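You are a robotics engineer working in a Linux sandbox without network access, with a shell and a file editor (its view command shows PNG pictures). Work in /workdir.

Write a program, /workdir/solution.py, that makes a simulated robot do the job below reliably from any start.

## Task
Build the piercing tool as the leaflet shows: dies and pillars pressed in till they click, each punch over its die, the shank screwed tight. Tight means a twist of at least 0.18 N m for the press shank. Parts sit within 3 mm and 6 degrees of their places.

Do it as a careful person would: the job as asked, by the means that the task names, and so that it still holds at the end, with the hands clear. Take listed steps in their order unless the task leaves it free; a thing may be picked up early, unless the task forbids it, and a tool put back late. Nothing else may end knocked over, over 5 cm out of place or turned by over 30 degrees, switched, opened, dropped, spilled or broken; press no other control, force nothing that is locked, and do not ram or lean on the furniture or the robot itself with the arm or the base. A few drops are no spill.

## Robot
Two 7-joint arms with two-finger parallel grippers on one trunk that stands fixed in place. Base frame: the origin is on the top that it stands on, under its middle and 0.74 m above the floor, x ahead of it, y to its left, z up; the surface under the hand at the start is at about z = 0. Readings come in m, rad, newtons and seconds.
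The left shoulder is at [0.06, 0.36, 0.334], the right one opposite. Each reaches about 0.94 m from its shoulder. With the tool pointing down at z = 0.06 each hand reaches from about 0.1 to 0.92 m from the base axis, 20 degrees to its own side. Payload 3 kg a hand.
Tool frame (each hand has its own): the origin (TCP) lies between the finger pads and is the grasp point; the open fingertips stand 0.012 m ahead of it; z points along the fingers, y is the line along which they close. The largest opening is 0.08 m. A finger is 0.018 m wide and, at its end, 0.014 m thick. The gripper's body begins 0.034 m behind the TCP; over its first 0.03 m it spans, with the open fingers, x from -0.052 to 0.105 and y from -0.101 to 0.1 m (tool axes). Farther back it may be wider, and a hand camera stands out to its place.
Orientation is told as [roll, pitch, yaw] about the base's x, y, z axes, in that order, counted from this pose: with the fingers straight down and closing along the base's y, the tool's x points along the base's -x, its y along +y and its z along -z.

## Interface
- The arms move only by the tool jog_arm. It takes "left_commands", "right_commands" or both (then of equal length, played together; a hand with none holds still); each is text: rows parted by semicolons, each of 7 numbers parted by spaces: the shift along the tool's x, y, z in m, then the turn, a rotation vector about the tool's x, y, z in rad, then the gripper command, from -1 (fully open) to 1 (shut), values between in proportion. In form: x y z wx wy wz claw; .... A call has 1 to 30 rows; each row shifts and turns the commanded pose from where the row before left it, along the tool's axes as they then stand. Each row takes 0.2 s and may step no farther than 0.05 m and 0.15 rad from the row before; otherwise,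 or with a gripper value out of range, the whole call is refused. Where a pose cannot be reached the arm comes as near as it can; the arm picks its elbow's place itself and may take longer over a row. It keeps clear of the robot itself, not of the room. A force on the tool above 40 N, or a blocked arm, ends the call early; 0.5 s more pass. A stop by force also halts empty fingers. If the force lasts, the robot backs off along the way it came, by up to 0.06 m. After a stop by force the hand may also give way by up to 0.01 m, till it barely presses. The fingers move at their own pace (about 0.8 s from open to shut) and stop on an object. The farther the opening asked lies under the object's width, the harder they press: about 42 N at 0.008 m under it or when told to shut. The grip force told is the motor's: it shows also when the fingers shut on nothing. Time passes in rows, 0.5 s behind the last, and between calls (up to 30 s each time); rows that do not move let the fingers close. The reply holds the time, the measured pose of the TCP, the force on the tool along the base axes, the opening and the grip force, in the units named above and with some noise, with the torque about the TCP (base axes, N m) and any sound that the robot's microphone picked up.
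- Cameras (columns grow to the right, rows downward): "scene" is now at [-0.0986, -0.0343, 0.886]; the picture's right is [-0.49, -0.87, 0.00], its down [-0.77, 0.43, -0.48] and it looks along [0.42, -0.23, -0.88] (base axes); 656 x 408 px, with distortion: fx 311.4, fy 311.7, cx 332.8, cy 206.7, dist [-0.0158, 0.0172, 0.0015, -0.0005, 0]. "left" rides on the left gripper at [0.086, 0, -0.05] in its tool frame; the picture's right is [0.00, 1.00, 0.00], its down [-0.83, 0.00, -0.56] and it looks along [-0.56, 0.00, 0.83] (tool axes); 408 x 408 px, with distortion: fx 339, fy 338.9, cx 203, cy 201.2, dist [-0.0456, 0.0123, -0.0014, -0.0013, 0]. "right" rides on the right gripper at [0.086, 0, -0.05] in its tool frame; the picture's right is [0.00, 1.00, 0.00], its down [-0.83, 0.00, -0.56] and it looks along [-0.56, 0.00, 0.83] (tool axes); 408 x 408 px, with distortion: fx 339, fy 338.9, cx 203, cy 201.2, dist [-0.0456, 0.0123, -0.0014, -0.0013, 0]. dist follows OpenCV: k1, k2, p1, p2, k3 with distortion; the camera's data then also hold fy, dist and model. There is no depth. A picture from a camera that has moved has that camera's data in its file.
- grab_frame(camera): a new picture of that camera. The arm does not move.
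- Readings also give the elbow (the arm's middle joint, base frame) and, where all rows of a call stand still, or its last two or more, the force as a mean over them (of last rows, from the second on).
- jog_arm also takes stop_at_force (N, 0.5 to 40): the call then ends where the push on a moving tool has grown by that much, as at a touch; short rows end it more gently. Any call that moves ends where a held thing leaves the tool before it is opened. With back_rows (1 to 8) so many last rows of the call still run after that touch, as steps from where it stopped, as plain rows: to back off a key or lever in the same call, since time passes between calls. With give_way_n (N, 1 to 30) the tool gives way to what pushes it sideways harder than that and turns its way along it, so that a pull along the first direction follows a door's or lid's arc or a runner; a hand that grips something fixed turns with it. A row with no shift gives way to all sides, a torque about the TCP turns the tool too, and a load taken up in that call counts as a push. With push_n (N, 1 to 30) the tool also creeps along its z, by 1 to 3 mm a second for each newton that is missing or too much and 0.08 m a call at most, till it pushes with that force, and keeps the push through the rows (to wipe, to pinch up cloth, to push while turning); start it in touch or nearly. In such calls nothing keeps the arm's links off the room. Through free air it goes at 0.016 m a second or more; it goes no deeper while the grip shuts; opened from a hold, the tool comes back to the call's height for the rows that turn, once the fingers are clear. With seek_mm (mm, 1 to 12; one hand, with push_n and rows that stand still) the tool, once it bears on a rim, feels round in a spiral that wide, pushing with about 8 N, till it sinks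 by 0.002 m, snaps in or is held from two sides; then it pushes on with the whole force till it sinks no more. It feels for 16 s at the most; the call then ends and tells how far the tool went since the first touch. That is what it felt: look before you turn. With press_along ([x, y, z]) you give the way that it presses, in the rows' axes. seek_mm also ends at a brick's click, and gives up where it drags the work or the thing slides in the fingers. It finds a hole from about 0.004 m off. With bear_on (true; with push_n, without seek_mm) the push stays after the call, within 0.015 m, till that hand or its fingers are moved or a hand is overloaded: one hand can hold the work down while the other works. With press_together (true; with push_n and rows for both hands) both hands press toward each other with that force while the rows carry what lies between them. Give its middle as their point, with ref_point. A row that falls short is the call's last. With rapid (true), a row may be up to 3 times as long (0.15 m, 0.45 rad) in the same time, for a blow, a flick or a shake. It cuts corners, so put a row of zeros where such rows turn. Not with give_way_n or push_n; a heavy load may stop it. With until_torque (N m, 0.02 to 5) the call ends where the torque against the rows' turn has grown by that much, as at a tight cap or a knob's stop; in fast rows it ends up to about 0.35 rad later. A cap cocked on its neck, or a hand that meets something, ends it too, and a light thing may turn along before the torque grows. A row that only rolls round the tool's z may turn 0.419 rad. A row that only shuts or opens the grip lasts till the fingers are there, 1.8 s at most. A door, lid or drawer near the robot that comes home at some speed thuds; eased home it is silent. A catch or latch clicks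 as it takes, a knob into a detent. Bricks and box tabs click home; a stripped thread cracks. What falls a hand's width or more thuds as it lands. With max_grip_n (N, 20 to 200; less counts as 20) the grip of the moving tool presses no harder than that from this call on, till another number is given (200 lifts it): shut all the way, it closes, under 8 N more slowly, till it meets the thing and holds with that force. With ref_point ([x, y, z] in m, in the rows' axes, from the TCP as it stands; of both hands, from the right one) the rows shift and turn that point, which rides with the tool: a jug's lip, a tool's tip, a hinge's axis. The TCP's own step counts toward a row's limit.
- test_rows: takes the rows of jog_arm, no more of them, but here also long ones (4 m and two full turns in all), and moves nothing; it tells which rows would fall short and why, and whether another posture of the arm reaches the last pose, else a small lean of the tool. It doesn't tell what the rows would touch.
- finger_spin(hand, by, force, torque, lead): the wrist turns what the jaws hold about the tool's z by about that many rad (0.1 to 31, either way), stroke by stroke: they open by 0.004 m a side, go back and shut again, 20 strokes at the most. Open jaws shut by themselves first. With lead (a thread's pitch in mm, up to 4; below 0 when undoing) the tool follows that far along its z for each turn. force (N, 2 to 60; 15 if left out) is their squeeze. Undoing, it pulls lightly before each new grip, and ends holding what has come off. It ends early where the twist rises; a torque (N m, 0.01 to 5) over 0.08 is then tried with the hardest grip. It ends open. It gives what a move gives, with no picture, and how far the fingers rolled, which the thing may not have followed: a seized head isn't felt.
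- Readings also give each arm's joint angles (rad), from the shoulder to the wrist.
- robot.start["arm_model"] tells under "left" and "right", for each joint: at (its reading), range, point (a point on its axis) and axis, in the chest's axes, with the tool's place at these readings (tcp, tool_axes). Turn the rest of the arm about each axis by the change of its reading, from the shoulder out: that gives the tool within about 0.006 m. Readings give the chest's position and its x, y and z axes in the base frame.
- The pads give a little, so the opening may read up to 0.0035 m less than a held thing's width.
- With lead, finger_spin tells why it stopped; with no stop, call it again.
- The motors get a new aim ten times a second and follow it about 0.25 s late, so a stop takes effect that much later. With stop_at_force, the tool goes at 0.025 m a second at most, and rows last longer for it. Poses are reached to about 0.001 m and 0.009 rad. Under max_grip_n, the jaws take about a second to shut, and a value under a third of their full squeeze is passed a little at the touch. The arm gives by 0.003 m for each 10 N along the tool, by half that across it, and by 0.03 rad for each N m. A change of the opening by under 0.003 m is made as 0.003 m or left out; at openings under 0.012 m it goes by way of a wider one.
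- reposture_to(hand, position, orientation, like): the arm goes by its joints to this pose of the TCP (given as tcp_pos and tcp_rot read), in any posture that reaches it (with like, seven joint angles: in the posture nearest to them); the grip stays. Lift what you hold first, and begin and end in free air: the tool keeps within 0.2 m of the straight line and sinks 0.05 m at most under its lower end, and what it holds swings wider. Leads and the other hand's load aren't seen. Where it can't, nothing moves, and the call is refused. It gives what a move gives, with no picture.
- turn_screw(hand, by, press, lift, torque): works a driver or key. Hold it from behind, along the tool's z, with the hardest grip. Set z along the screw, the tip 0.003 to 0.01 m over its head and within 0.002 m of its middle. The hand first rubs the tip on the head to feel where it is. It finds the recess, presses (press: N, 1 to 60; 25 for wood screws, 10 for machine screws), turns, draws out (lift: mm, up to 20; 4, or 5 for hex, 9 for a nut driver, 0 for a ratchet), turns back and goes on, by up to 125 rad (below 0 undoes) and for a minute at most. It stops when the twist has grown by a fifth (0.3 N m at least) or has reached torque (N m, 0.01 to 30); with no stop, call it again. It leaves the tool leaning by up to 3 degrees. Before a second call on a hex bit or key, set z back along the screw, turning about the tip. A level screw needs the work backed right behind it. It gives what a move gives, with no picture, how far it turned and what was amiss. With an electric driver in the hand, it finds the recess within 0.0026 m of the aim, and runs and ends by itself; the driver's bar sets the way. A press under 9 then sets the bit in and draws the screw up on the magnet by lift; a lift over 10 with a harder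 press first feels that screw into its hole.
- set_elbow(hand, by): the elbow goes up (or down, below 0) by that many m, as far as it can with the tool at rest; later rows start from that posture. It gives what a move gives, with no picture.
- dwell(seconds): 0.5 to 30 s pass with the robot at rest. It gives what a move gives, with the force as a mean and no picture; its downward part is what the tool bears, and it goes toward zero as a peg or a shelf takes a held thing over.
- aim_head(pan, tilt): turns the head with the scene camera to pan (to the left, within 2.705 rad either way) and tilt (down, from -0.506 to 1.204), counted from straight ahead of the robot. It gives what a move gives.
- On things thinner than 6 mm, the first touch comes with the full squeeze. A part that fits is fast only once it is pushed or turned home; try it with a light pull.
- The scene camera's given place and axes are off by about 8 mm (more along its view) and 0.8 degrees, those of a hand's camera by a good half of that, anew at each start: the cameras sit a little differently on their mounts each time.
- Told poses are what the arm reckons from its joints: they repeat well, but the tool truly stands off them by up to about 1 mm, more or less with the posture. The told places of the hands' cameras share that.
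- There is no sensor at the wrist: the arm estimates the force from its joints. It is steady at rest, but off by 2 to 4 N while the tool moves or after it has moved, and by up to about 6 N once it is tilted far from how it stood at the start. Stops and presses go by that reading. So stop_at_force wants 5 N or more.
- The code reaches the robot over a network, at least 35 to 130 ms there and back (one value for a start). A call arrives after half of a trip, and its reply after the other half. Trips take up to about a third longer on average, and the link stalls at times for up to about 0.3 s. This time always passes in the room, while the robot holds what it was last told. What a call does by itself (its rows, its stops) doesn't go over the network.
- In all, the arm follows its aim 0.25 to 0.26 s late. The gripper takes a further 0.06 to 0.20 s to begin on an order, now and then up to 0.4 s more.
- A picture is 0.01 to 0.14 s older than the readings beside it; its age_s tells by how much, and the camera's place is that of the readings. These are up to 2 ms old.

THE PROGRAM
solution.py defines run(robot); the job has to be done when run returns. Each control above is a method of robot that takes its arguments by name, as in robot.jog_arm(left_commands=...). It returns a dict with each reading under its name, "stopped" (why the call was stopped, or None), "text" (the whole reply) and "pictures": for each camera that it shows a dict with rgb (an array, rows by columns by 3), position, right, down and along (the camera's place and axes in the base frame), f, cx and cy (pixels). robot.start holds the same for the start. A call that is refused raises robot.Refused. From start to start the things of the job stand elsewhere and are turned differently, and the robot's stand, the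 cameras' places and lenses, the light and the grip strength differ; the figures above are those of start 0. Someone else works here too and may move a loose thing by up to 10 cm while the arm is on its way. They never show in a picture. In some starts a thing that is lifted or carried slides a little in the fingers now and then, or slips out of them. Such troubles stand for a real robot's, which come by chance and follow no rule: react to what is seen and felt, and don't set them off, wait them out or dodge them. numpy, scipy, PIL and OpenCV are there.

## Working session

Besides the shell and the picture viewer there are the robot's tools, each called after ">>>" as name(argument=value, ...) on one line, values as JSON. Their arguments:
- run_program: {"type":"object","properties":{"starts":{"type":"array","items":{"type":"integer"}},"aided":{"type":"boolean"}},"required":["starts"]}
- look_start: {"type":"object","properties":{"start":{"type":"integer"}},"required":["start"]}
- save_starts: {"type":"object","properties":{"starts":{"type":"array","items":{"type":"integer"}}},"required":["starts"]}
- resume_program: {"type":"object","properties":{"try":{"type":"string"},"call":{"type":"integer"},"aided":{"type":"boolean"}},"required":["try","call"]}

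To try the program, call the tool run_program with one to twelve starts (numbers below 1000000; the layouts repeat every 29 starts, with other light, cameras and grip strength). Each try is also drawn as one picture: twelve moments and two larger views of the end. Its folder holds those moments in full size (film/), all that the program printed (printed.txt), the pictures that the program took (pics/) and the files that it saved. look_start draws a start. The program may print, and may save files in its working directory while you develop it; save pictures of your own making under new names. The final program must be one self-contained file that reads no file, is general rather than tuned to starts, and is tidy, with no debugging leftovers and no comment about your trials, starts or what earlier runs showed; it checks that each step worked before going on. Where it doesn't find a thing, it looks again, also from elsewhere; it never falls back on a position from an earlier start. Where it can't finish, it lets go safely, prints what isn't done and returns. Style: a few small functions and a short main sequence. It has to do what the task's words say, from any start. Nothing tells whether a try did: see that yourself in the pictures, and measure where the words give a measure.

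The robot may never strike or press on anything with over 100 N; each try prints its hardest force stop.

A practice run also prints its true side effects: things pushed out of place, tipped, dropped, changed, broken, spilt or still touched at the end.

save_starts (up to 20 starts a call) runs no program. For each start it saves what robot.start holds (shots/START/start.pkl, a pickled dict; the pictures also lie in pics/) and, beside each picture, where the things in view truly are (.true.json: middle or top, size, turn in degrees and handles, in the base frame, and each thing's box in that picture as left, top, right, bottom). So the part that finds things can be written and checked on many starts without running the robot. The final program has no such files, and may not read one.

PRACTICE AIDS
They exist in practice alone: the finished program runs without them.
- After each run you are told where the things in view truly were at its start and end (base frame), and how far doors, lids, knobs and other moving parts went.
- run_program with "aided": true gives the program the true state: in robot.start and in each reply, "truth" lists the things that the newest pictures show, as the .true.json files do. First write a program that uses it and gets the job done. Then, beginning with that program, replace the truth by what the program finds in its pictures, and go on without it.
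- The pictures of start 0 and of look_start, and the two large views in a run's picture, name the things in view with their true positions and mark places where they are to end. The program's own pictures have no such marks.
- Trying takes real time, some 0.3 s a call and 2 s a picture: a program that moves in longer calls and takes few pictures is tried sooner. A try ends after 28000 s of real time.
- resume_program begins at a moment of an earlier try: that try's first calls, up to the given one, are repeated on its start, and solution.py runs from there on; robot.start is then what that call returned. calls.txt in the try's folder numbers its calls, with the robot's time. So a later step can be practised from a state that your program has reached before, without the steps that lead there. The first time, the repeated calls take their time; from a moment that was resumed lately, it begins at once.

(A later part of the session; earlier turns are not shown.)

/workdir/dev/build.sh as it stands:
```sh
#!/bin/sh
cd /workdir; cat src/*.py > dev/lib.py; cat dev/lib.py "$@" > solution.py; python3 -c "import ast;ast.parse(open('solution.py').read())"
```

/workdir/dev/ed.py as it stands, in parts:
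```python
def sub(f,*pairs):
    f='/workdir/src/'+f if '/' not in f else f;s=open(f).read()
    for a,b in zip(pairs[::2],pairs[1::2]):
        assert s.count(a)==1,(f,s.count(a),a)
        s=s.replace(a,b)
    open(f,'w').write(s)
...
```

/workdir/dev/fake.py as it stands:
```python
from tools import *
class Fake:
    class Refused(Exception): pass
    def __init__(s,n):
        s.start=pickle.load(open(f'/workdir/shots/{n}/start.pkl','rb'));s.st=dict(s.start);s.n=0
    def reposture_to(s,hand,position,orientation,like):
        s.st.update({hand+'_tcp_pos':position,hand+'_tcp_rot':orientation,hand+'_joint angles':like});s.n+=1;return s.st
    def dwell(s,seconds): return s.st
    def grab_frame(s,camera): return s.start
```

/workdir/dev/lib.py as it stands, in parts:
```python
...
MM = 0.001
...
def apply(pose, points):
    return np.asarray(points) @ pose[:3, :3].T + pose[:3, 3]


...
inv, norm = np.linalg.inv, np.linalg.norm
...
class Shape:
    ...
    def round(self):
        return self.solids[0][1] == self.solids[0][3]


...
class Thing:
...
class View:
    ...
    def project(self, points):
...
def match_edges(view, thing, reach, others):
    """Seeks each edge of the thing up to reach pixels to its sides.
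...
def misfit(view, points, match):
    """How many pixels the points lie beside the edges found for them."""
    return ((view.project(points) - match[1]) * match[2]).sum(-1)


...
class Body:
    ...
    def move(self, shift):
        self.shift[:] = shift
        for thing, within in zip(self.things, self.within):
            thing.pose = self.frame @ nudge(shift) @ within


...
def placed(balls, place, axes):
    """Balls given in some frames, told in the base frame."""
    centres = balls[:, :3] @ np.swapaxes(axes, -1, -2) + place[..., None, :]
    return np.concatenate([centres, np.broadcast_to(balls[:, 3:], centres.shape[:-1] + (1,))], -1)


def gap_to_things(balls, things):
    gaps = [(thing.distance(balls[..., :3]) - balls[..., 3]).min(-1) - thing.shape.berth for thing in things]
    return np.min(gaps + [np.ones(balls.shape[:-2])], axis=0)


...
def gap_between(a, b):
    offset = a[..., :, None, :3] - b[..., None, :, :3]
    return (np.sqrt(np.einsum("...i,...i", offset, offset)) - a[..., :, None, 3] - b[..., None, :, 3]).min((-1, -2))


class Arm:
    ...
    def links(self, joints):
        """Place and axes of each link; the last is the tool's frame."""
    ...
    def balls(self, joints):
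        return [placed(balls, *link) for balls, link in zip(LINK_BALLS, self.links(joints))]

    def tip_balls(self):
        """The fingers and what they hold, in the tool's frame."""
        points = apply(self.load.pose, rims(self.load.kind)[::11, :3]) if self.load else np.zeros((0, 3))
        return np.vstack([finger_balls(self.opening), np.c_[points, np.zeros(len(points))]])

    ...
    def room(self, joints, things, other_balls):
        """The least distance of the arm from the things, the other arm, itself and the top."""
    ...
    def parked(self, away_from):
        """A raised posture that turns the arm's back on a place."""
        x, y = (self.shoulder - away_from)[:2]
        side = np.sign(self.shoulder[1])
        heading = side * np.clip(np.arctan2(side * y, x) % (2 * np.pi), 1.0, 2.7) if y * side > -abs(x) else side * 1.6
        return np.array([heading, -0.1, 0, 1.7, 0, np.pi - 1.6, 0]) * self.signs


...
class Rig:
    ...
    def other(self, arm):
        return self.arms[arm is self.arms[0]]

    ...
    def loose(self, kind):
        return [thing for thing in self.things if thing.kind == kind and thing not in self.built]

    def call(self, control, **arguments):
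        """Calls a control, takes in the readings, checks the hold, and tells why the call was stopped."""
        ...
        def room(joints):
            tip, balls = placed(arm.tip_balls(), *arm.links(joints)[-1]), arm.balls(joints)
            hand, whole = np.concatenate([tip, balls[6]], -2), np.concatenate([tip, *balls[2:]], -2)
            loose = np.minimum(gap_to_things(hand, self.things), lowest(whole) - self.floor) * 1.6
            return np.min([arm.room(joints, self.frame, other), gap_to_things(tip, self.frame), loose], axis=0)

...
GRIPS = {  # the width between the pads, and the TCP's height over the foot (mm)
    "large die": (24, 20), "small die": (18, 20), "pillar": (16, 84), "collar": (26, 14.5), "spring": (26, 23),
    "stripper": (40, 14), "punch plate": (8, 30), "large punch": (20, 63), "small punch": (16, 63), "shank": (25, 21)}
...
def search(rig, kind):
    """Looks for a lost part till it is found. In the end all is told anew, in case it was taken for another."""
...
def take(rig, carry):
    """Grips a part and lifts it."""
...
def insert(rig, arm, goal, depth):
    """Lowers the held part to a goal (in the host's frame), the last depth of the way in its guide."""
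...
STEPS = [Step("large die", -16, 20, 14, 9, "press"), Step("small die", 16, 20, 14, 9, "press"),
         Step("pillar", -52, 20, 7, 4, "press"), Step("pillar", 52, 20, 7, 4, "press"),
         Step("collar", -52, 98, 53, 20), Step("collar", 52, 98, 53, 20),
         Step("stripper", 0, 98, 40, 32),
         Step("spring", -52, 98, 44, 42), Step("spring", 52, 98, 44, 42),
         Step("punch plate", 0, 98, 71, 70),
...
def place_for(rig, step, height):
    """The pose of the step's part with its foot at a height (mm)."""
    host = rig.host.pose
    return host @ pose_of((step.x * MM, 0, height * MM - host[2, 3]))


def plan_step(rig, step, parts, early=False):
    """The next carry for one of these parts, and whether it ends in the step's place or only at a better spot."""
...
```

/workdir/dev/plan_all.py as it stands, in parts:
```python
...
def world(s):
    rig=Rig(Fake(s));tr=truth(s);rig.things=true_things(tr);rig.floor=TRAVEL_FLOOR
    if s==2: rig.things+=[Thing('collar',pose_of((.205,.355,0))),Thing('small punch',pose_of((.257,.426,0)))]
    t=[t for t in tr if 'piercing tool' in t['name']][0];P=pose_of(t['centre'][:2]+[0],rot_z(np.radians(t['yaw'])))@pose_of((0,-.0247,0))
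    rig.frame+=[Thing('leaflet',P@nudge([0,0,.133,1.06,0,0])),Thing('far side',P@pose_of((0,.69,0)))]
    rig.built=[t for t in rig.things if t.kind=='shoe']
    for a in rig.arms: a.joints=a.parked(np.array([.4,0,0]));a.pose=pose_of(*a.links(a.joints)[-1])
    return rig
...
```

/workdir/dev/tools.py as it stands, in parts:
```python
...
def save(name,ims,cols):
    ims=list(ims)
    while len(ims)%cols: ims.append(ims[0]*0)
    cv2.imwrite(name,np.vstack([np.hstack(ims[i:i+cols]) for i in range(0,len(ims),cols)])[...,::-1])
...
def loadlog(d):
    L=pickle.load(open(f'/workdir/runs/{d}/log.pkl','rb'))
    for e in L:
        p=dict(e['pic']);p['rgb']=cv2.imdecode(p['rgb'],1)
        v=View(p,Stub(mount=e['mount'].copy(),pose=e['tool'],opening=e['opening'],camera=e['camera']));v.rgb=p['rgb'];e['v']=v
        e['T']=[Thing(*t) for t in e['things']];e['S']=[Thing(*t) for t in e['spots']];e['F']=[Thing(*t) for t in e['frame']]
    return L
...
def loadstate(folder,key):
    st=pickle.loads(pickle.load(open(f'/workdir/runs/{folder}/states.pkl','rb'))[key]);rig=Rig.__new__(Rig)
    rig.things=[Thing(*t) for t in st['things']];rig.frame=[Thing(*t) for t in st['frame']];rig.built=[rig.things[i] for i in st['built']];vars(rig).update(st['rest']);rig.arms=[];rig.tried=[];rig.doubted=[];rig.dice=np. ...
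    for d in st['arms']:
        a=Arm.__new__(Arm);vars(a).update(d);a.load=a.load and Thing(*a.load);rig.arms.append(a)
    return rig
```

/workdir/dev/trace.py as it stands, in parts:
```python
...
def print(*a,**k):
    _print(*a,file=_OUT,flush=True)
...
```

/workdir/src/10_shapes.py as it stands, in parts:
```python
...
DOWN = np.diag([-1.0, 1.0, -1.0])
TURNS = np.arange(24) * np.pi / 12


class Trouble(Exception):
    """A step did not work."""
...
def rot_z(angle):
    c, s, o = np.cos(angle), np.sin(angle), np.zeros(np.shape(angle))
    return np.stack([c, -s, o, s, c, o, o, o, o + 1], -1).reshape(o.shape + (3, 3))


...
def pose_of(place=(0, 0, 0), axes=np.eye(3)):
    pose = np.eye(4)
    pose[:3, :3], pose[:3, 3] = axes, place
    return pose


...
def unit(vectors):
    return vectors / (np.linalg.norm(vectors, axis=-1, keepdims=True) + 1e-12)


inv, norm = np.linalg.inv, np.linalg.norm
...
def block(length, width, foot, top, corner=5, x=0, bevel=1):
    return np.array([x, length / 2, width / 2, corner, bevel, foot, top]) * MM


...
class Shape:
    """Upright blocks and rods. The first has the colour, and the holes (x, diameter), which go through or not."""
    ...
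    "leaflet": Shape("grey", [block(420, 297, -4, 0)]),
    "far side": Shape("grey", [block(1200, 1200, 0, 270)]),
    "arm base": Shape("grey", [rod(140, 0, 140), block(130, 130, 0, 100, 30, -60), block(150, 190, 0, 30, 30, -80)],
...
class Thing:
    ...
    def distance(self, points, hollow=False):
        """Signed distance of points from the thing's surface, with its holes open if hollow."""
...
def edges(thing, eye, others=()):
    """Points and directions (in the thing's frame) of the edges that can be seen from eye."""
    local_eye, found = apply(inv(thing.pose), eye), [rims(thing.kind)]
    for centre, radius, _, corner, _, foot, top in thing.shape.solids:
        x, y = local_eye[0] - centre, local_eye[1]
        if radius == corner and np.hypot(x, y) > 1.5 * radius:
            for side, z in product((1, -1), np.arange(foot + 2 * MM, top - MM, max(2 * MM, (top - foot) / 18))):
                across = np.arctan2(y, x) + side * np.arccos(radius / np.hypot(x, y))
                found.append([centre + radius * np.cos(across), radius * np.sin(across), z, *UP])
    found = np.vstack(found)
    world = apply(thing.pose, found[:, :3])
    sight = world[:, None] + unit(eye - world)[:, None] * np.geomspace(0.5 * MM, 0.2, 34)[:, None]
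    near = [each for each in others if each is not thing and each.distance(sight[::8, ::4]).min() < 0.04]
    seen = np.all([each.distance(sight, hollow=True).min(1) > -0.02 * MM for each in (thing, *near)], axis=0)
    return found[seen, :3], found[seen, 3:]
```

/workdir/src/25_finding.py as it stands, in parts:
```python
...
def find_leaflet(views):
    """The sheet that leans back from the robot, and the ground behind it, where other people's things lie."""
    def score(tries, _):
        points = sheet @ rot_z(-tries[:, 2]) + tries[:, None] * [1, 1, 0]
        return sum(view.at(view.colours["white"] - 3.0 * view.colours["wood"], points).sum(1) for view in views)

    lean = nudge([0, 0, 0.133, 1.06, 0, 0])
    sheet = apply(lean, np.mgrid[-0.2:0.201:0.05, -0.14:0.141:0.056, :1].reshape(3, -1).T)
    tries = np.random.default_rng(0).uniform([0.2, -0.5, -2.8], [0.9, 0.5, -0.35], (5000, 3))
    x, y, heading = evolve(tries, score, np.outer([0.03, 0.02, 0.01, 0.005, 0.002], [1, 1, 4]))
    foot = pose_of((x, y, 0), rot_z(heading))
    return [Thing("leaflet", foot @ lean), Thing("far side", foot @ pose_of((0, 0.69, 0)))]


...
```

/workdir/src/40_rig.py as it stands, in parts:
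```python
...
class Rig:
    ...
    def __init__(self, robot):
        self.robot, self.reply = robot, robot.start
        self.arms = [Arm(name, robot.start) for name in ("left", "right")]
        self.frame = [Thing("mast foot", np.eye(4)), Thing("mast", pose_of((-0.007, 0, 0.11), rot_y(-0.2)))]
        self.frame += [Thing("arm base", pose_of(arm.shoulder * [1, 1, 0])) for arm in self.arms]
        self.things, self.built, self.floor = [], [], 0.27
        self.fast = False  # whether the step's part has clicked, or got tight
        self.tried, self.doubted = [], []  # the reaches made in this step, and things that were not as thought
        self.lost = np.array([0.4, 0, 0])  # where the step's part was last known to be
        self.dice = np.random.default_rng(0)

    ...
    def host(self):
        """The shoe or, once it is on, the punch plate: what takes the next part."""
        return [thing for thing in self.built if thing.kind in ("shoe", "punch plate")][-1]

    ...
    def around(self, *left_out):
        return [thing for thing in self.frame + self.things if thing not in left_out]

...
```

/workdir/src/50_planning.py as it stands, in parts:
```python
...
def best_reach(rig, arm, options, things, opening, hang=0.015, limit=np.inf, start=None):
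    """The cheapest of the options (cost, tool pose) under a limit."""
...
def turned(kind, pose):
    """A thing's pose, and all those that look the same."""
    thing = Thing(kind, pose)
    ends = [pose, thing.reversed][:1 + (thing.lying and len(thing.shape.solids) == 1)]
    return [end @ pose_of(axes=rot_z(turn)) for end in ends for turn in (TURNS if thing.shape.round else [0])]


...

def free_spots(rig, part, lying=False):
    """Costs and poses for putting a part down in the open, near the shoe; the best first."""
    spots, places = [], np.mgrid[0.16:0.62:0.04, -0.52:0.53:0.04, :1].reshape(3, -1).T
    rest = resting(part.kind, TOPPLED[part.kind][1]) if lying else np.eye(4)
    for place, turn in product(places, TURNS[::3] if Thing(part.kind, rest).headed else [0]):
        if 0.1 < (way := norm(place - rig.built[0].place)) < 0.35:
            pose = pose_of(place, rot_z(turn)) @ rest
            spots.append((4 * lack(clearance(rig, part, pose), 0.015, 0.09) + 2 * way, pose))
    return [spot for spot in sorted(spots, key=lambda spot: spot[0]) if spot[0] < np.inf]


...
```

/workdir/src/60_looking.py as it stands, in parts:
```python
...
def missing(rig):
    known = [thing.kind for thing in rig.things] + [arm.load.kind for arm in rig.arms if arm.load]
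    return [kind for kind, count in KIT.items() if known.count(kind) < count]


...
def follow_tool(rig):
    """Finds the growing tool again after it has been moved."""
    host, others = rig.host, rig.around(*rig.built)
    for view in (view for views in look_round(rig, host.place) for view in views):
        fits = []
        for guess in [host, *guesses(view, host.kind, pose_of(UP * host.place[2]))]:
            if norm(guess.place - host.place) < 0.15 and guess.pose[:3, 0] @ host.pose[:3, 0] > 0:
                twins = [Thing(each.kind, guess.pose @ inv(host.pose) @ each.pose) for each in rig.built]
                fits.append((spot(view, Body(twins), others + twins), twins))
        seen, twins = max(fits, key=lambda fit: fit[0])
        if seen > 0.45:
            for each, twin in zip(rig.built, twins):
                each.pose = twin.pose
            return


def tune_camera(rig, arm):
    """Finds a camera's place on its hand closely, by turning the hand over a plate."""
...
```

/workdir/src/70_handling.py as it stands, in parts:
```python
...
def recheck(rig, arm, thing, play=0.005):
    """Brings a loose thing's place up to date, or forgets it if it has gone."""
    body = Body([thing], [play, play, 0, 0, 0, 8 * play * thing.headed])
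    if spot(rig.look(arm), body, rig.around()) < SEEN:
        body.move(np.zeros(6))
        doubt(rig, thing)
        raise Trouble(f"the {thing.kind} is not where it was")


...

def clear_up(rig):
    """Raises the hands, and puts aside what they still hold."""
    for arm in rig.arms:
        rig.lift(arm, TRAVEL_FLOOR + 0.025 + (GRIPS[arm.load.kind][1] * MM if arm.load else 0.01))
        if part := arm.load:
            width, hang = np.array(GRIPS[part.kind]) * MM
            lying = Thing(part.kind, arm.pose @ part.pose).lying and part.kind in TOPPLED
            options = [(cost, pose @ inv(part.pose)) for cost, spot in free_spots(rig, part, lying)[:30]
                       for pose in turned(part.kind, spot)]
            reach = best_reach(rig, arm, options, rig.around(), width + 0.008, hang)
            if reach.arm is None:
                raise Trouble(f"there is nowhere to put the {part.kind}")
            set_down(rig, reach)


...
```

```bash
cd /workdir/dev; cat > ../tmp/n1.py <<'E'
import sys;sys.path.insert(0,'/workdir/dev')
from plan_all import *
rig=world(25)
for step in STEPS[:4]:
    parts=rig.loose(step.kind);c,final=plan_step(rig,step,parts);part=c.part
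    arm=c.take.arm;o=rig.other(arm);o.joints=o.parked(c.put.tool[:3,3]);arm.joints=c.take.posture;arm.opening=GRIPS[part.kind][0]*MM
    rig.things.remove(part);arm.load=Thing(part.kind,inv(c.grip))
    if step.kind=='pillar':
        J=np.linspace(c.take.posture,c.put.posture,12);other=np.vstack(o.balls(o.joints));tip=placed(arm.tip_balls(),*arm.links(J)[-1]);b=arm.balls(J)
        print(arm.name,c.take.cost,c.put.cost,c.take.posture,c.put.posture,arm.limits[6]);print(arm.links(J)[-1][0].T*1e3)
        for t in rig.frame: print(t.kind,(gap_to_things(np.concatenate([tip,*b[2:]],-2),[t])*1e3).round())
        print('room',(arm.room(J,rig.frame,other)*1e3).round(),'loose',(gap_to_things(np.concatenate([tip,b[6]],-2),rig.things)*1e3).round(),'other',(gap_between(np.concatenate(b[2:],-2),other)*1e3).round())
    arm.joints=c.put.posture;arm.load=None;part.pose=place_for(rig,step,step.seat);rig.things.append(part);rig.built.append(part)
E
python3 ../tmp/n1.py
```

```text
left 1.0551704500177836 0.9241274175854938 [ 1.3554  0.0577  0.1157  2.3066  0.1457  0.9973 -2.6877] [ 1.1324  0.7404  0.1208  1.329   0.1772  0.9812 -1.2477] [-3.6477  2.0769]
[[  88.      100.1686  113.7535  128.7133  144.9959  162.5386  181.2686  201.1026  221.9477  243.7013  266.2521  289.4802]
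 [-110.     -140.2855 -169.4927 -197.4911 -224.1534 -249.3565 -272.9823 -294.9188 -315.0608 -333.3109 -349.5804 -363.7899]
 [ 209.      212.6977  215.5835  217.6745  218.9915  219.5585  219.4033  218.5569  217.0538  214.9318  212.2323  209.    ]]
mast foot [ 81. 115. 147. 179. 202. 217. 233. 250. 268. 287. 307. 328.]
mast [ 98. 123. 128. 136. 146. 141. 135. 131. 128. 128. 129. 131.]
arm base [321. 320. 318. 315. 311. 307. 302. 297. 291. 285. 279. 273.]
arm base [112. 100.  86.  69.  54.  46.  45.  52.  64.  81. 102. 122.]
leaflet [306. 311. 318. 324. 325. 324. 323. 319. 313. 306. 297. 286.]
far side [265. 264. 263. 261. 259. 256. 253. 249. 245. 241. 235. 229.]
room [ 16. -11. -26. -20. -11.   5.  23.  36.  50.  64.  77.  95.] loose [ 46.  68.  96. 127. 129. 116. 109. 107. 106. 106. 100.  97.] other [ 38.  11.  -4.   2.  11.  27.  45.  58.  72.  86.  99. 117.]
left 3.490592588451263 6.77603163038686 [ 0.6131  0.3912  1.164   2.1362 -0.5534  1.3922 -3.2877] [ 0.939   1.0852  0.6988  0.9269 -0.1107  1.2558 -1.5477] [-3.6477  2.0769]
[[  37.       35.2999   38.1793   45.3773   56.5136   71.1126   88.6285  108.4675  130.0084  152.6181  175.6636  198.5198]
 [-103.     -140.1287 -176.2412 -211.0949 -244.4207 -275.9375 -305.3687 -332.4612 -357.005  -378.8492 -397.9165 -414.2101]
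 [ 209.      219.5977  228.9098  236.3225  241.3811  243.8064  243.4998  240.5401  235.1707  227.7773  218.8603  209.    ]]
mast foot [ 57. 100. 143. 183. 221. 256. 282. 291. 301. 311. 291. 272.]
mast [ 35.  86. 132. 160. 177. 191. 186. 180. 174. 167. 160. 152.]
arm base [305. 300. 295. 289. 283. 276. 269. 262. 255. 247. 238. 230.]
arm base [ 98.  75.  64.  25.  -4. -13. -13. -17. -22.  -7.  19.  42.]
leaflet [377. 379. 359. 339. 319. 301. 284. 267. 252. 239. 227. 218.]
far side [231. 225. 220. 215. 209. 203. 198. 192. 186. 181. 177. 171.]
room [  1. -22. -53. -79. -90. -90. -82. -87. -69. -22.  -5.  18.] loose [256. 239. 224. 212. 201. 185. 165. 147. 133. 121. 109.  93.] other [ 23.  -0. -31. -57. -68. -68. -60. -65. -47.  -0.  17.  40.]
```

```bash
cd /workdir; cat > tmp/sup.py <<'E'
import re,sys,glob,numpy as np,collections
D=collections.defaultdict(list)
for f in sorted(sum([glob.glob(f'/workdir/runs/{p}*/trace.txt') for p in sys.argv[1:]],[])):
    kind=None;held=False
    for l in open(f):
        if l.startswith('=='): kind=re.sub(r' -?\d+ call.*','',l[3:]).strip()
        m=re.search(r'#\d+ (jog|rep|fin)',l)
        if m: held='foot' in l
        m=re.search(r'spot v(\d+) ([a-z ]+) ([\d.]+) \[',l)
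        if m and kind: D[(kind,m.group(2),held)].append(float(m.group(3)))
for k in sorted(D): print(k,len(D[k]),np.percentile(D[k],[0,5,25,50]).round(2))
E
python3 tmp/sup.py 023 024 029_start3 029_start12
```

```text
('collar', 'collar', False) 48 [0.12 0.14 0.33 0.66]
('collar', 'collar', True) 36 [0.56 0.57 0.61 0.62]
('collar', 'shoe', False) 8 [0.67 0.69 0.74 0.76]
('collar', 'shoe', True) 9 [0.5  0.51 0.6  0.64]
('large die', 'large die', False) 48 [0.06 0.08 0.26 0.74]
('large die', 'large die', True) 56 [0.49 0.7  0.76 0.81]
('large die', 'shoe', False) 7 [0.65 0.65 0.66 0.68]
('large die', 'shoe', True) 14 [0.57 0.57 0.62 0.64]
('large punch', 'large punch', False) 26 [0.11 0.13 0.34 0.6 ]
('large punch', 'large punch', True) 32 [0.64 0.66 0.66 0.69]
('large punch', 'punch plate', False) 4 [0.69 0.7  0.72 0.74]
('large punch', 'punch plate', True) 8 [0.62 0.62 0.64 0.66]
('pillar', 'pillar', False) 89 [0.12 0.19 0.31 0.49]
('pillar', 'pillar', True) 128 [0.54 0.63 0.7  0.78]
('pillar', 'shoe', False) 14 [0.72 0.73 0.73 0.74]
('pillar', 'shoe', True) 32 [0.53 0.55 0.64 0.66]
('punch plate', 'punch plate', False) 24 [0.08 0.09 0.24 0.73]
('punch plate', 'punch plate', True) 20 [0.62 0.62 0.68 0.7 ]
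('punch plate', 'shoe', False) 4 [0.62 0.62 0.64 0.64]
('punch plate', 'shoe', True) 5 [0.5  0.52 0.58 0.65]
('shank', 'punch plate', False) 4 [0.76 0.76 0.78 0.78]
('shank', 'punch plate', True) 5 [0.52 0.53 0.57 0.58]
('shank', 'shank', False) 24 [0.07 0.08 0.23 0.57]
('shank', 'shank', True) 20 [0.56 0.57 0.6  0.62]
('small die', 'shoe', False) 7 [0.64 0.65 0.68 0.71]
('small die', 'shoe', True) 14 [0.61 0.62 0.64 0.69]
('small die', 'small die', False) 52 [0.05 0.07 0.26 0.74]
('small die', 'small die', True) 56 [0.62 0.65 0.73 0.77]
('small punch', 'punch plate', False) 4 [0.69 0.69 0.7  0.72]
('small punch', 'punch plate', True) 8 [0.64 0.64 0.66 0.67]
('small punch', 'small punch', False) 28 [0.08 0.17 0.38 0.68]
('small punch', 'small punch', True) 32 [0.54 0.55 0.62 0.68]
('spring', 'shoe', False) 8 [0.57 0.6  0.67 0.68]
('spring', 'shoe', True) 10 [0.57 0.58 0.6  0.62]
('spring', 'spring', False) 50 [0.23 0.27 0.47 0.6 ]
('spring', 'spring', True) 40 [0.37 0.38 0.48 0.54]
('stripper', 'shoe', False) 4 [0.56 0.57 0.61 0.66]
('stripper', 'shoe', True) 4 [0.37 0.37 0.39 0.41]
('stripper', 'stripper', False) 26 [0.16 0.17 0.23 0.66]
('stripper', 'stripper', True) 20 [0.39 0.6  0.62 0.65]
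```

```bash
cd /workdir; cat > tmp/d2.py <<'E'
import sys;sys.path.insert(0,'/workdir/dev')
from tools import *
ims=[]
for run in('029_start6','029_start3'):
  L=loadlog(run)
  for i,e in enumerate(L):
    if e['load'] and e['load'][0]=='stripper' and len(e['S'])>8:
        v=e['v'];S=e['S'][-8:];part=S[0];im=cv2.resize(v.rgb,None,fx=2,fy=2,interpolation=cv2.INTER_CUBIC)
        for t in S[1:]:
            m=match_edges(v,t,3,S)
            if m:
                err=misfit(v,apply(t.pose,m[0]),m);w=m[3]*np.exp(-(err/1.4)**2);print(run,i,t.kind,len(w),w.mean().round(2),m[3].mean().round(2))
                for u,x in zip(v.project(apply(t.pose,m[0])),w): cv2.circle(im,tuple(((u+.5)*2).astype(int)),2,(int(255*(1-x)),int(255*x),0),-1)
        ims.append(im[:420,100:716]);break
save('tmp/o.png',ims,2)
E
python3 tmp/d2.py
```

```text
029_start6 51 shoe 130 0.45 0.65
029_start6 51 large die 39 0.31 0.7
029_start6 51 small die 118 0.11 0.23
029_start6 51 pillar 63 0.82 0.96
029_start6 51 pillar 14 0.15 0.18
029_start6 51 collar 44 0.48 0.91
029_start6 51 collar 85 0.01 0.03
029_start3 63 shoe 162 0.51 0.8
029_start3 63 large die 111 0.05 0.1
029_start3 63 small die 128 0.51 0.84
029_start3 63 pillar 16 0.44 0.71
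029_start3 63 pillar 33 0.66 0.73
029_start3 63 collar 45 0.33 0.61
029_start3 63 collar 65 0.59 0.91
```

View /workdir/tmp/o.png

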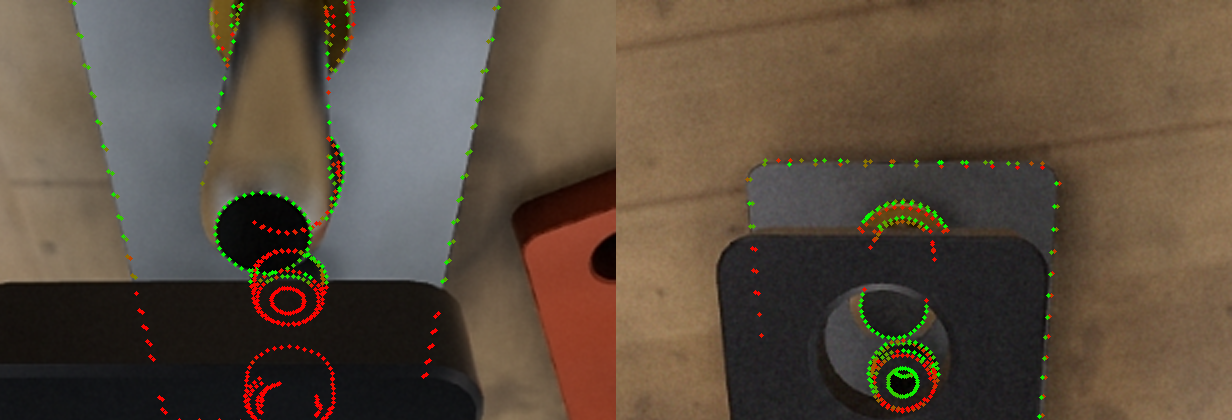

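```bash
cd /workdir/dev && python3 - <<'E'
from ed import *
sub('10_shapes.py','''    sight = world[:, None] + unit(eye - world)[:, None] * np.geomspace(0.5 * MM, 0.2, 34)[:, None]
    near = [each for each in others if each is not thing and each.distance(sight[::8, ::4]).min() < 0.04]''',
'''    sight = world[:, None] + unit(eye - world)[:, None] * SIGHT_STEPS[:, None]
    near = [each for each in others if each is not thing and each.distance(sight[::8, ::4]).min() < 0.025]''',
'''TURNS = np.arange(24) * np.pi / 12
''','''TURNS = np.arange(24) * np.pi / 12
SIGHT_STEPS = np.r_[np.geomspace(0.5, 25, 18), 30:200:5] * MM
''')
sub('70_handling.py','''        body.move(np.zeros(6))
        follow_tool(rig)
        raise Trouble(f"the {rig.host.kind} is not where it was")''','''        body.move(np.zeros(6))
        rig.strayed = True
        raise Trouble(f"the {rig.host.kind} is not where it was")''',
'''            options = [(cost, pose @ inv(part.pose)) for cost, spot in free_spots(rig, part, lying)[:30]
                       for pose in turned(part.kind, spot)]
            reach = best_reach(rig, arm, options, rig.around(), width + 0.008, hang)''',
'''            options = [(cost, pose @ inv(part.pose)) for cost, spot in free_spots(rig, part, lying, arm)[:60]
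                       for pose in turned(part.kind, spot)]
            reach = best_reach(rig, arm, options, rig.around(), width + 0.008, hang)''')
sub('50_planning.py','''def free_spots(rig, part, lying=False):
    """Costs and poses for putting a part down in the open, near the shoe; the best first."""''','''def free_spots(rig, part, lying=False, arm=None):
    """Costs and poses for putting a part down in the open, near the shoe and in an arm's reach; the best first."""''',
'''        if 0.1 < (way := norm(place - rig.built[0].place)) < 0.35:''','''        if 0.1 < (way := norm(place - rig.built[0].place)) < 0.35 and (not arm or norm(place - arm.shoulder) < 0.75):''')
sub('40_rig.py','''        self.fast = False  # whether the step's part has clicked, or got tight
''','''        self.fast = False  # whether the step's part has clicked, or got tight
        self.strayed = False  # whether the growing tool has to be found again
''')
sub('60_looking.py','''            for each, twin in zip(rig.built, twins):
                each.pose = twin.pose
            return
''','''            for each, twin in zip(rig.built, twins):
                each.pose = twin.pose
            rig.strayed = False
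            return
    raise Trouble(f"the {host.kind} is nowhere to be seen")
''')
sub('80_job.py','''            clear_up(rig)
            if step.kind not in missing(rig):
                bring''','''            clear_up(rig)
            if rig.strayed:
                follow_tool(rig)
            if step.kind not in missing(rig):
                bring''')
E
cd /workdir; sh dev/build.sh dev/trace.py; python3 tmp/d2.py; cat > tmp/d3.py <<'E'
import sys;sys.path.insert(0,'/workdir/dev')
from tools import *
rig=loadstate('029_start6','T382');arm=rig.arms[0];part=arm.load;t0=time.time()
width,hang=np.array(GRIPS[part.kind])*MM
S=free_spots(rig,part,False,arm);print(len(S),[(round(c,2),p[:2,3].round(2).tolist()) for c,p in S[:60:6]],part.pose)
options=[(cost,pose@inv(part.pose)) for cost,spot in S[:60] for pose in turned(part.kind,spot)]
print(best_reach(rig,arm,options,rig.around(),width+.008,hang),time.time()-t0)
E
python3 tmp/d3.py
```

```text
029_start6 51 shoe 88 0.65 0.92
029_start6 51 large die 18 0.43 1.0
029_start6 51 small die 33 0.37 0.76
029_start6 51 pillar 63 0.82 0.96
029_start6 51 collar 44 0.48 0.91
029_start3 63 shoe 125 0.61 0.96
029_start3 63 small die 106 0.6 0.92
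029_start3 63 pillar 11 0.54 0.77
029_start3 63 pillar 21 0.98 1.0
029_start3 63 collar 20 0.62 0.98
029_start3 63 collar 55 0.65 0.99
127 [(np.float64(1.01), [0.16, -0.12]), (np.float64(1.45), [0.16, -0.16]), (np.float64(1.61), [0.56, -0.04]), (np.float64(1.77), [0.52, 0.0]), (np.float64(2.1), [0.32, 0.08]), (np.float64(2.22), [0.2, -0.12]), (np.float64(2.38), [0.36, 0.08]), (np.float64(2.64), [0.4, 0.08]), (np.float64(2.82), [0.44, 0.04]), (np.float64(2.89), [0.16, -0.24])] [[-0.9694  0.0046 -0.2455  0.0032]
 [ 0.0037  1.      0.0039  0.    ]
 [ 0.2455  0.0028 -0.9694  0.0156]
 [ 0.      0.      0.      1.    ]]
Reach(cost=np.float64(1.980056358239797), arm=<lib.Arm object at 0x7fa080c7ef90>, tool=array([[ 0.9694, -0.0037, -0.2455,  0.1607],
       [-0.0046, -1.    , -0.0028, -0.1199],
       [-0.2455,  0.0039, -0.9694,  0.0159],
       [ 0.    ,  0.    ,  0.    ,  1.    ]]), posture=array([ 0.7856,  0.2183,  0.5215,  2.3859,  0.2209,  0.6417, -2.0277])) 0.7126281261444092
```

```bash
cd /workdir/dev && python3 - <<'E'
from ed import *
sub('10_shapes.py','''"far side": Shape("grey", [block(1200, 1200, 0, 270)]),''','''"far side": Shape("grey", [block(1200, 1200, 0, 270), block(140, 420, 0, 2, x=-670)]),''')
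sub('25_finding.py','''Thing("far side", foot @ pose_of((0, 0.69, 0)))]''','''Thing("far side", foot @ pose_of((0, 0.69, 0), rot_z(np.pi / 2)))]''')
sub('/workdir/dev/plan_all.py','P@pose_of((0,.69,0))','P@pose_of((0,.69,0),rot_z(np.pi/2))')
E
cd /workdir; sh dev/build.sh dev/trace.py; for f in runs/0{1,2}*/trace.txt; do grep -B4 -E "^!! .*slipped|left the tool" $f | grep -E "#[0-9]+ (jog|rep|fin)|slipped" | sed -e 's/  */ /g' | cut -c1-120 | sed "s|^|$(basename $(dirname $f)) |"; done | grep -v "^021" | head -60; cat tmp/slips.py; cat dev/exp_inject.py
```

```text
020_start11  #78 jog r t146 [ 508.4 -319.8 44.5] F [-3.1 0.4 0.2] w38.1 sl0.67 
020_start11  #81 jog r t149 [ 508.1 -320.1 21.7] F [-1.2 -0.7 1.9] w38.1 sl0.68 
020_start11  #82 jog r t150 [ 508.1 -319.9 21.5] F [-1.2 -0.7 2. ] w22.4 sl0.68 
020_start11  #83 jog r t152 [ 507.3 -319.6 45.7] F [-1. -0.7 0.3] w0.0 foot [ 507.2 -319.6 24.2] sl0.66 {'stopped': 'stopped in row 
020_start11  #84 jog r t155 [ 507.1 -319.9 145.3] F [-1.9 -1.7 -0.7] w0.0 foot [ 507. -319.9 123.8] sl0.65 
020_start11 !! #84 the large die slipped out
020_start25  #134 jog l t264 [185.8 111.2 23.5] F [0.1 0.3 1.7] w32.1 sl0.23 
020_start25  #135 jog l t265 [185.6 111.2 23.2] F [0. 0.2 1.7] w16.8 sl0.23 
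020_start25  #136 jog l t267 [185.7 111.2 46.9] F [0.8 0.4 0.5] w16.8 foot [186. 111. 23.7] sl0.31 
020_start25  #137 jog l t268 [185.8 110.5 97.5] F [0. 0. 0.2] w0.0 foot [186.1 110.3 74.3] sl0.26 {'stopped': 'stopped in row 5 (lef
020_start25 !! #137 the small die slipped out
020_start28  #255 jog r t480 [384.9 180.3 15.6] F [0.9 0. 0.1] w40.0 sl0.79 
020_start28  #256 jog r t481 [384.8 180.4 15.7] F [0.8 0.1 0.2] w24.8 sl0.79 
020_start28  #257 jog r t483 [385. 180.1 39. ] F [-0.3 0.9 -0.9] w24.8 foot [385. 180.1 23.3] sl0.83 
020_start28  #258 jog r t486 [384.5 179.8 139.1] F [ 0.7 -0.7 -2. ] w24.8 foot [384.5 179.8 123.4] sl0.96 
020_start28  #259 rep r t487 [407.5 222. 169.5] F [ 0.2 0.9 -1. ] w0.0 foot [407.8 221.9 153.8] sl1.14 {'stopped': 'stopped (right h
020_start28  #260 jog l t488 [-400. 613.2 520.9] F [ 1.2 0.2 -1.2] w0.0 sl0.31 
020_start28  #261 jog r t489 [407.1 221.5 169. ] F [ 0.1 0. -1.1] w0.0 foot [407.4 221.3 153.3] sl1.14 
020_start28 !! #261 the collar slipped out
020_start28  #538 jog l t1045 [394.1 529.3 20.3] F [ 0.4 0.9 -1.3] w38.7 sl0.43 
020_start28  #539 jog l t1046 [394.1 529.3 20.4] F [ 0.2 0.8 -1.3] w24.5 sl0.43 
020_start28  #540 jog l t1048 [394. 529. 44.8] F [-0.3 1. -2.5] w24.2 foot [394.4 529.3 24.4] sl0.40 
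020_start28  #541 jog l t1049 [393.9 529.2 90.3] F [-0.9 -0.2 -3.1] w0.0 foot [394.3 529.5 69.9] sl0.36 {'stopped': 'stopped in row 
020_start28 !! #541 the shank slipped out
022_start10  #93 jog l t183 [254.3 52.4 114.5] F [ 0.1 -2.9 -2.1] w22.8 foot [244.8 41.6 99.1] sl0.28 
022_start10  #94 jog l t185 [189.7 26.4 153.1] F [ 0.3 -0.7 -0.6] w79.9 foot [180.3 15.7 137.7] sl0.12 
022_start10  #95 jog l t188 [254.7 52.6 144.8] F [-1.1 -3.3 0.6] w79.9 foot [255.4 53.4 123.8] sl0.31 
022_start10 !! #95 the large die slipped out
022_start10  #202 jog r t372 [ 83.3 65.9 118.1] F [-2.8 0.3 2.3] w16.9 foot [ 79.4 51.6 101. ] sl0.71 
022_start10  #203 jog r t373 [ 83.3 65.8 118. ] F [-2.7 0.3 2.6] w79.5 foot [ 79.4 51.5 100.9] sl0.71 
022_start10  #204 jog r t376 [ 83. 64.6 144.8] F [-1.1 0.1 1.2] w79.5 foot [ 82.9 64.8 122.2] sl0.67 
022_start10 !! #204 the small die slipped out
022_start10  #322 jog l t599 [161.4 -87.3 210. ] F [-0.6 -0.3 -1.5] w15.5 foot [145.3 -87.7 128. ] sl0.58 
022_start10  #323 jog l t600 [ 142.8 -100.2 213.6] F [-0.5 0.1 -0.1] w79.9 foot [ 126.8 -100.9 131.5] sl0.60 {'heard': 'thud'}
022_start10  #324 jog l t602 [161.6 -87.7 209.1] F [-1.8 -0.6 1.7] w79.9 foot [161.7 -87.7 125.5] sl0.54 
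022_start10 !! #324 the pillar slipped out
022_start3  #85 jog r t168 [409.2 262.6 115. ] F [-1.7 -0.6 -1.4] w22.8 foot [423. 269.6 100.2] sl0.15 {'the right forearm leant on
022_start3  #86 jog r t169 [434.9 263.8 155.4] F [-1.9 -0.2 -1.5] w79.8 foot [448.7 270.8 140.6] sl0.22 
022_start3  #87 jog r t172 [408.8 262.2 144.2] F [ 1.3 -1.4 -0.6] w79.8 foot [409. 262.3 122.8] sl0.32 {'the right forearm leant on
022_start3 !! #87 the large die slipped out
022_start3  #185 jog l t350 [384. 453.8 114.6] F [1. 5. 4.1] w16.8 foot [369.5 462.2 98.9] sl0.62 
022_start3  #186 jog l t351 [402.5 480.3 101.7] F [2.4 3.3 3.4] w80.1 foot [387.9 488.7 86. ] sl0.58 
022_start3  #187 jog l t354 [384. 452.9 144.6] F [ 1.2 2.2 -0.1] w80.1 foot [383.6 453.2 121.6] sl0.40 
022_start3 !! #187 the small die slipped out
023_start10  #92 jog l t177 [254.6 52.8 115. ] F [-1. -1.2 -1.3] w22.5 foot [243.6 41.9 100.1] sl0.29 
023_start10  #93 jog l t179 [272.2 40.1 113.3] F [-2.1 -1.8 -1.5] w79.9 foot [261.2 29.1 98.4] sl0.28 
023_start10  #94 jog l t182 [255. 52.5 145.4] F [-1.9 -2. -0.2] w79.9 foot [254.8 52.3 123.9] sl0.36 
023_start10 !! #94 the large die slipped out
023_start10  #228 jog r t419 [ 83.1 64.7 117.7] F [-3. 0.3 1.2] w16.9 foot [ 79.3 50.3 100.2] sl0.72 
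023_start10  #229 jog r t420 [ 85. 65.6 113.8] F [-2.8 -0.3 1.4] w79.7 foot [81.2 51.2 96.3] sl0.71 
023_start10  #230 jog r t423 [ 84.1 64.9 145.1] F [-0.7 0.1 0.9] w79.7 foot [ 84.2 65.3 122.1] sl0.67 
023_start10 !! #230 the small die slipped out
023_start10  #333 jog l t592 [161.1 -87.5 209.7] F [-1.2 -1.5 -0.7] w15.5 foot [144.9 -88. 127.4] sl0.58 
023_start10  #334 jog l t593 [159.2 -94.1 209.2] F [-1. -1.9 0.3] w79.9 foot [143.1 -94.6 126.9] sl0.59 {'heard': 'thud'}
023_start10  #335 jog l t594 [161. -87.9 209.4] F [-0.1 -2.3 0.2] w79.9 foot [161. -88.3 125.5] sl0.53 
023_start10 !! #335 the pillar slipped out
023_start3  #92 jog r t178 [410.9 261.5 114.4] F [-1.9 0.4 -0.8] w23.1 foot [424. 269.1 99.2] sl0.20 {'the right forearm leant on s
023_start3  #93 jog r t179 [397.4 279.4 111.2] F [ 0.4 -1.7 -0.4] w80.1 foot [410.6 287. 96. ] sl0.20 
023_start3  #94 jog r t181 [411.1 262.3 146.2] F [ 1.8 0.2 -2. ] w80.1 foot [410.7 262.1 124.7] sl0.28 {'the right forearm leant on
023_start3 !! #94 the large die slipped out
import sys;sys.path[:0]=['dev']
from tools import *
import os
for d in sys.argv[1:]:
    if not os.path.exists(f'runs/{d}/log.pkl'): continue
    L=pickle.load(open(f'runs/{d}/log.pkl','rb'));last=None;out=[]
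    for i,e in enumerate(L):
        if e['load'] and e['truth']:
            k,P=e['load'];W=e['tool']@P;mid=apply(W,UP*SHAPES[k].height/2)
            c=[t for t in e['truth'] if N.get(t['name'])==k]
            if not c: continue
            t=min(c,key=lambda t:norm(np.array(t['centre'])-mid));d_=(np.array(t['centre'])-mid)*1e3
            if last!=k or norm(d_)>2 or t['tilt']>2: out.append(f"{i}:{k} {d_.round(1)} t{t['tilt']}" if norm(d_)>1.5 or t['tilt']>1.5 else '.')
            last=k
        else: last=None
    print(d,' '.join(out))
_DONE=set()
def _drop(r,rig,carry):
    arm=carry.take.arm;k=arm.load.kind
    if k not in TOPPLED or len(rig.built) in _DONE: return
    _DONE.add(len(rig.built));print('DROP',k);dice=np.random.default_rng(_N[0]);up=arm.aim
    rig.slide(arm,raised(up,-.03*(k!='pillar'))@pose_of(axes=rot_y(-(.8 if 'die' in k or k=='spring' else .2)*(1 if up[2,0]<.3 else -1))))
    arm.claw=-1;rig.jog(arm,[np.r_[dice.normal(0,.01,2),0,0,0,0]]*3);arm.aim=arm.pose;rig.slide(arm,up);rig.grip(arm,0)
_wrap(_G,'take',_drop)
```

```bash
cd /workdir; sh dev/build.sh dev/trace.py
```

```text
(no output)
```

>>> run_program(starts=[6,2,11,25], aided=true)

```text
start 6: the program ran to its end; ended at 1209 s after 571 calls; force stops 0; side effects: none; picture: runs/030_start6/film.png
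truly, at the start (base frame, m): die shoe middle [0.332, -0.233, 0.01], turned -45.0 degrees; stripper collar middle [0.402, -0.417, 0.006], turned 154.0 degrees; blue die spring middle [0.592, -0.473, 0.014], turned 12.0 degrees; stripper collar middle [0.388, -0.334, 0.006], turned 104.0 degrees; blue die spring middle [0.29, -0.388, 0.014], turned -97.0 degrees; large piercing punch middle [0.235, -0.237, 0.031], turned -158.0 degrees; small piercing punch middle [0.313, -0.108, 0.031], turned -51.0 degrees; black stripper plate middle [0.163, -0.281, 0.005], turned -21.0 degrees; orange punch plate middle [0.452, -0.194, 0.018], turned 161.0 degrees; guide pillar middle [0.142, 0.03, 0.052], turned -21.0 degrees; guide pillar middle [0.191, 0.011, 0.052], turned -21.0 degrees; large die button middle [0.474, -0.351, 0.01], turned -58.0 degrees; small die button middle [0.152, -0.101, 0.01], turned 59.0 degrees; press shank middle [0.03, -0.191, 0.018], turned -45.0 degrees; piercing tool leaflet middle [0.625, -0.096, 0.133], turned -44.0 degrees; reducer leaflet middle [0.605, 0.323, 0.133], turned 135.0 degrees
truly, at the end (base frame, m): die shoe middle [0.332, -0.233, 0.01], turned -45.0 degrees; small piercing punch middle [0.343, -0.244, 0.065], turned -80.0 degrees; black stripper plate middle [0.332, -0.233, 0.037], turned -45.0 degrees; orange punch plate middle [0.332, -0.233, 0.088], turned -45.0 degrees; guide pillar middle [0.369, -0.27, 0.051], turned -90.0 degrees; guide pillar middle [0.295, -0.196, 0.051], turned 15.0 degrees; press shank middle [0.332, -0.233, 0.114], turned -32.0 degrees

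start 2: the program ran to its end; ended at 2653 s after 1401 calls; force stops 0; side effects: none; picture: runs/030_start2/film.png
truly, at the start (base frame, m): die shoe middle [0.268, 0.281, 0.01], turned 56.0 degrees; blue die spring middle [0.167, 0.309, 0.014], turned -59.0 degrees; stripper collar middle [0.233, 0.096, 0.006], turned -103.0 degrees; blue die spring middle [0.438, 0.138, 0.014], turned -137.0 degrees; large piercing punch middle [0.394, 0.168, 0.031], turned -139.0 degrees; black stripper plate middle [0.111, 0.165, 0.005], turned -40.0 degrees; orange punch plate middle [0.312, 0.006, 0.018], turned 56.0 degrees; guide pillar middle [0.583, 0.389, 0.052], turned -130.0 degrees; guide pillar middle [0.549, 0.349, 0.052], turned -130.0 degrees; large die button middle [0.292, 0.133, 0.01], turned 59.0 degrees; small die button middle [0.518, 0.176, 0.01], turned -38.0 degrees; press shank middle [0.328, 0.464, 0.018], turned -156.0 degrees; piercing tool leaflet middle [0.521, -0.027, 0.133], turned -130.0 degrees; reducer leaflet middle [0.888, -0.04, 0.133], turned 45.0 degrees; pillar and punch holder middle [0.532, 0.329, 0.012], turned -130.0 degrees
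truly, at the end (base frame, m): die shoe middle [0.268, 0.281, 0.01], turned 56.0 degrees; stripper collar middle [0.205, 0.355, 0.006], turned -57.0 degrees; blue die spring middle [0.44, 0.403, 0.014], turned -142.0 degrees; stripper collar middle [0.233, 0.096, 0.006], turned -103.0 degrees; blue die spring middle [0.438, 0.138, 0.014], turned -137.0 degrees; large piercing punch middle [0.394, 0.168, 0.031], turned -139.0 degrees; small piercing punch middle [0.257, 0.426, 0.031], turned -135.0 degrees; black stripper plate middle [0.111, 0.165, 0.005], turned -40.0 degrees; orange punch plate middle [0.312, 0.006, 0.018], turned 56.0 degrees; guide pillar middle [0.583, 0.389, 0.052], turned -130.0 degrees; guide pillar middle [0.549, 0.349, 0.052], turned -130.0 degrees; large die button middle [0.259, 0.268, 0.019], turned 102.0 degrees; small die button middle [0.426, 0.025, 0.009], turned 140.0 degrees; press shank middle [0.328, 0.464, 0.018], turned -156.0 degrees

start 11: the program ran to its end; ended at 844 s after 444 calls; force stops 0; side effects: none; picture: runs/030_start11/film.png
truly, at the start (base frame, m): die shoe middle [0.285, -0.5, 0.01], turned -113.0 degrees; stripper collar middle [0.52, -0.547, 0.006], turned -94.0 degrees; blue die spring middle [0.607, -0.343, 0.014], turned -30.0 degrees; stripper collar middle [0.482, -0.205, 0.006], turned -81.0 degrees; blue die spring middle [0.161, -0.217, 0.014], turned -86.0 degrees; large piercing punch middle [0.21, -0.333, 0.031], turned 159.0 degrees; small piercing punch middle [0.113, -0.204, 0.031], turned -136.0 degrees; black stripper plate middle [0.377, -0.135, 0.005], turned -35.0 degrees; orange punch plate middle [0.41, -0.375, 0.018], turned -150.0 degrees; guide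 pillar middle [0.131, -0.005, 0.052], turned -58.0 degrees; guide pillar middle [0.159, -0.049, 0.052], turned -58.0 degrees; large die button middle [0.509, -0.319, 0.01], turned 94.0 degrees; small die button middle [0.307, -0.216, 0.01], turned 162.0 degrees; press shank middle [0.278, 0.002, 0.018], turned 22.0 degrees; piercing tool leaflet middle [0.565, -0.025, 0.133], turned -55.0 degrees
truly, at the end (base frame, m): die shoe middle [0.285, -0.5, 0.01], turned -113.0 degrees; blue die spring middle [0.305, -0.452, 0.056], turned 11.0 degrees; stripper collar middle [0.305, -0.452, 0.026], turned 151.0 degrees; blue die spring middle [0.099, -0.228, 0.013], turned -52.0 degrees; large piercing punch middle [0.21, -0.333, 0.031], turned 159.0 degrees; small piercing punch middle [0.081, -0.192, 0.006], turned -114.0 degrees; black stripper plate middle [0.285, -0.5, 0.037], turned -113.0 degrees; orange punch plate middle [0.41, -0.375, 0.018], turned -150.0 degrees; guide pillar middle [0.265, -0.548, 0.051], turned -113.0 degrees; guide pillar middle [0.305, -0.452, 0.051], turned 61.0 degrees; large die button middle [0.291, -0.485, 0.019], turned 132.0 degrees; small die button middle [0.279, -0.515, 0.019], turned 49.0 degrees; press shank middle [0.278, 0.002, 0.018], turned 22.0 degrees

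start 25: the program ran to its end; ended at 2598 s after 1325 calls; force stops 1, the hardest at 40 N; side effects: none; picture: runs/030_start25/film.png
truly, at the start (base frame, m): die shoe middle [0.244, -0.389, 0.01], turned -151.0 degrees; stripper collar middle [0.402, -0.427, 0.006], turned 116.0 degrees; blue die spring middle [0.23, -0.274, 0.014], turned -145.0 degrees; stripper collar middle [0.302, -0.542, 0.006], turned 68.0 degrees; blue die spring middle [0.56, -0.269, 0.014], turned -39.0 degrees; large piercing punch middle [0.429, -0.259, 0.031], turned 131.0 degrees; small piercing punch middle [0.35, -0.111, 0.031], turned 92.0 degrees; black stripper plate middle [0.37, -0.312, 0.005], turned -52.0 degrees; orange punch plate middle [0.575, -0.414, 0.018], turned -17.0 degrees; guide pillar middle [0.037, -0.103, 0.052], turned -8.0 degrees; guide pillar middle [0.088, -0.11, 0.052], turned -8.0 degrees; large die button middle [0.263, 0.075, 0.01], turned 76.0 degrees; small die button middle [0.184, 0.111, 0.01], turned -93.0 degrees; press shank middle [0.318, -0.177, 0.018], turned -4.0 degrees; piercing tool leaflet middle [0.605, -0.079, 0.133], turned -44.0 degrees; reducer leaflet middle [0.605, 0.323, 0.133], turned 135.0 degrees
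truly, at the end (base frame, m): die shoe middle [0.244, -0.39, 0.01], turned -151.0 degrees; stripper collar middle [0.289, -0.365, 0.026], turned 24.0 degrees; blue die spring middle [0.23, -0.274, 0.014], turned -145.0 degrees; stripper collar middle [0.199, -0.416, 0.026], turned 81.0 degrees; blue die spring middle [0.56, -0.269, 0.014], turned -39.0 degrees; large piercing punch middle [0.429, -0.259, 0.031], turned 131.0 degrees; small piercing punch middle [0.35, -0.111, 0.031], turned 92.0 degrees; black stripper plate middle [0.37, -0.312, 0.005], turned -52.0 degrees; orange punch plate middle [0.575, -0.414, 0.018], turned -17.0 degrees; guide pillar middle [0.198, -0.416, 0.051], turned -74.0 degrees; guide pillar middle [0.289, -0.365, 0.051], turned 89.0 degrees; large die button middle [0.258, -0.382, 0.019], turned 166.0 degrees; small die button middle [0.23, -0.398, 0.019], turned -120.0 degrees; press shank middle [0.318, -0.177, 0.018], turned -4.0 degrees
```

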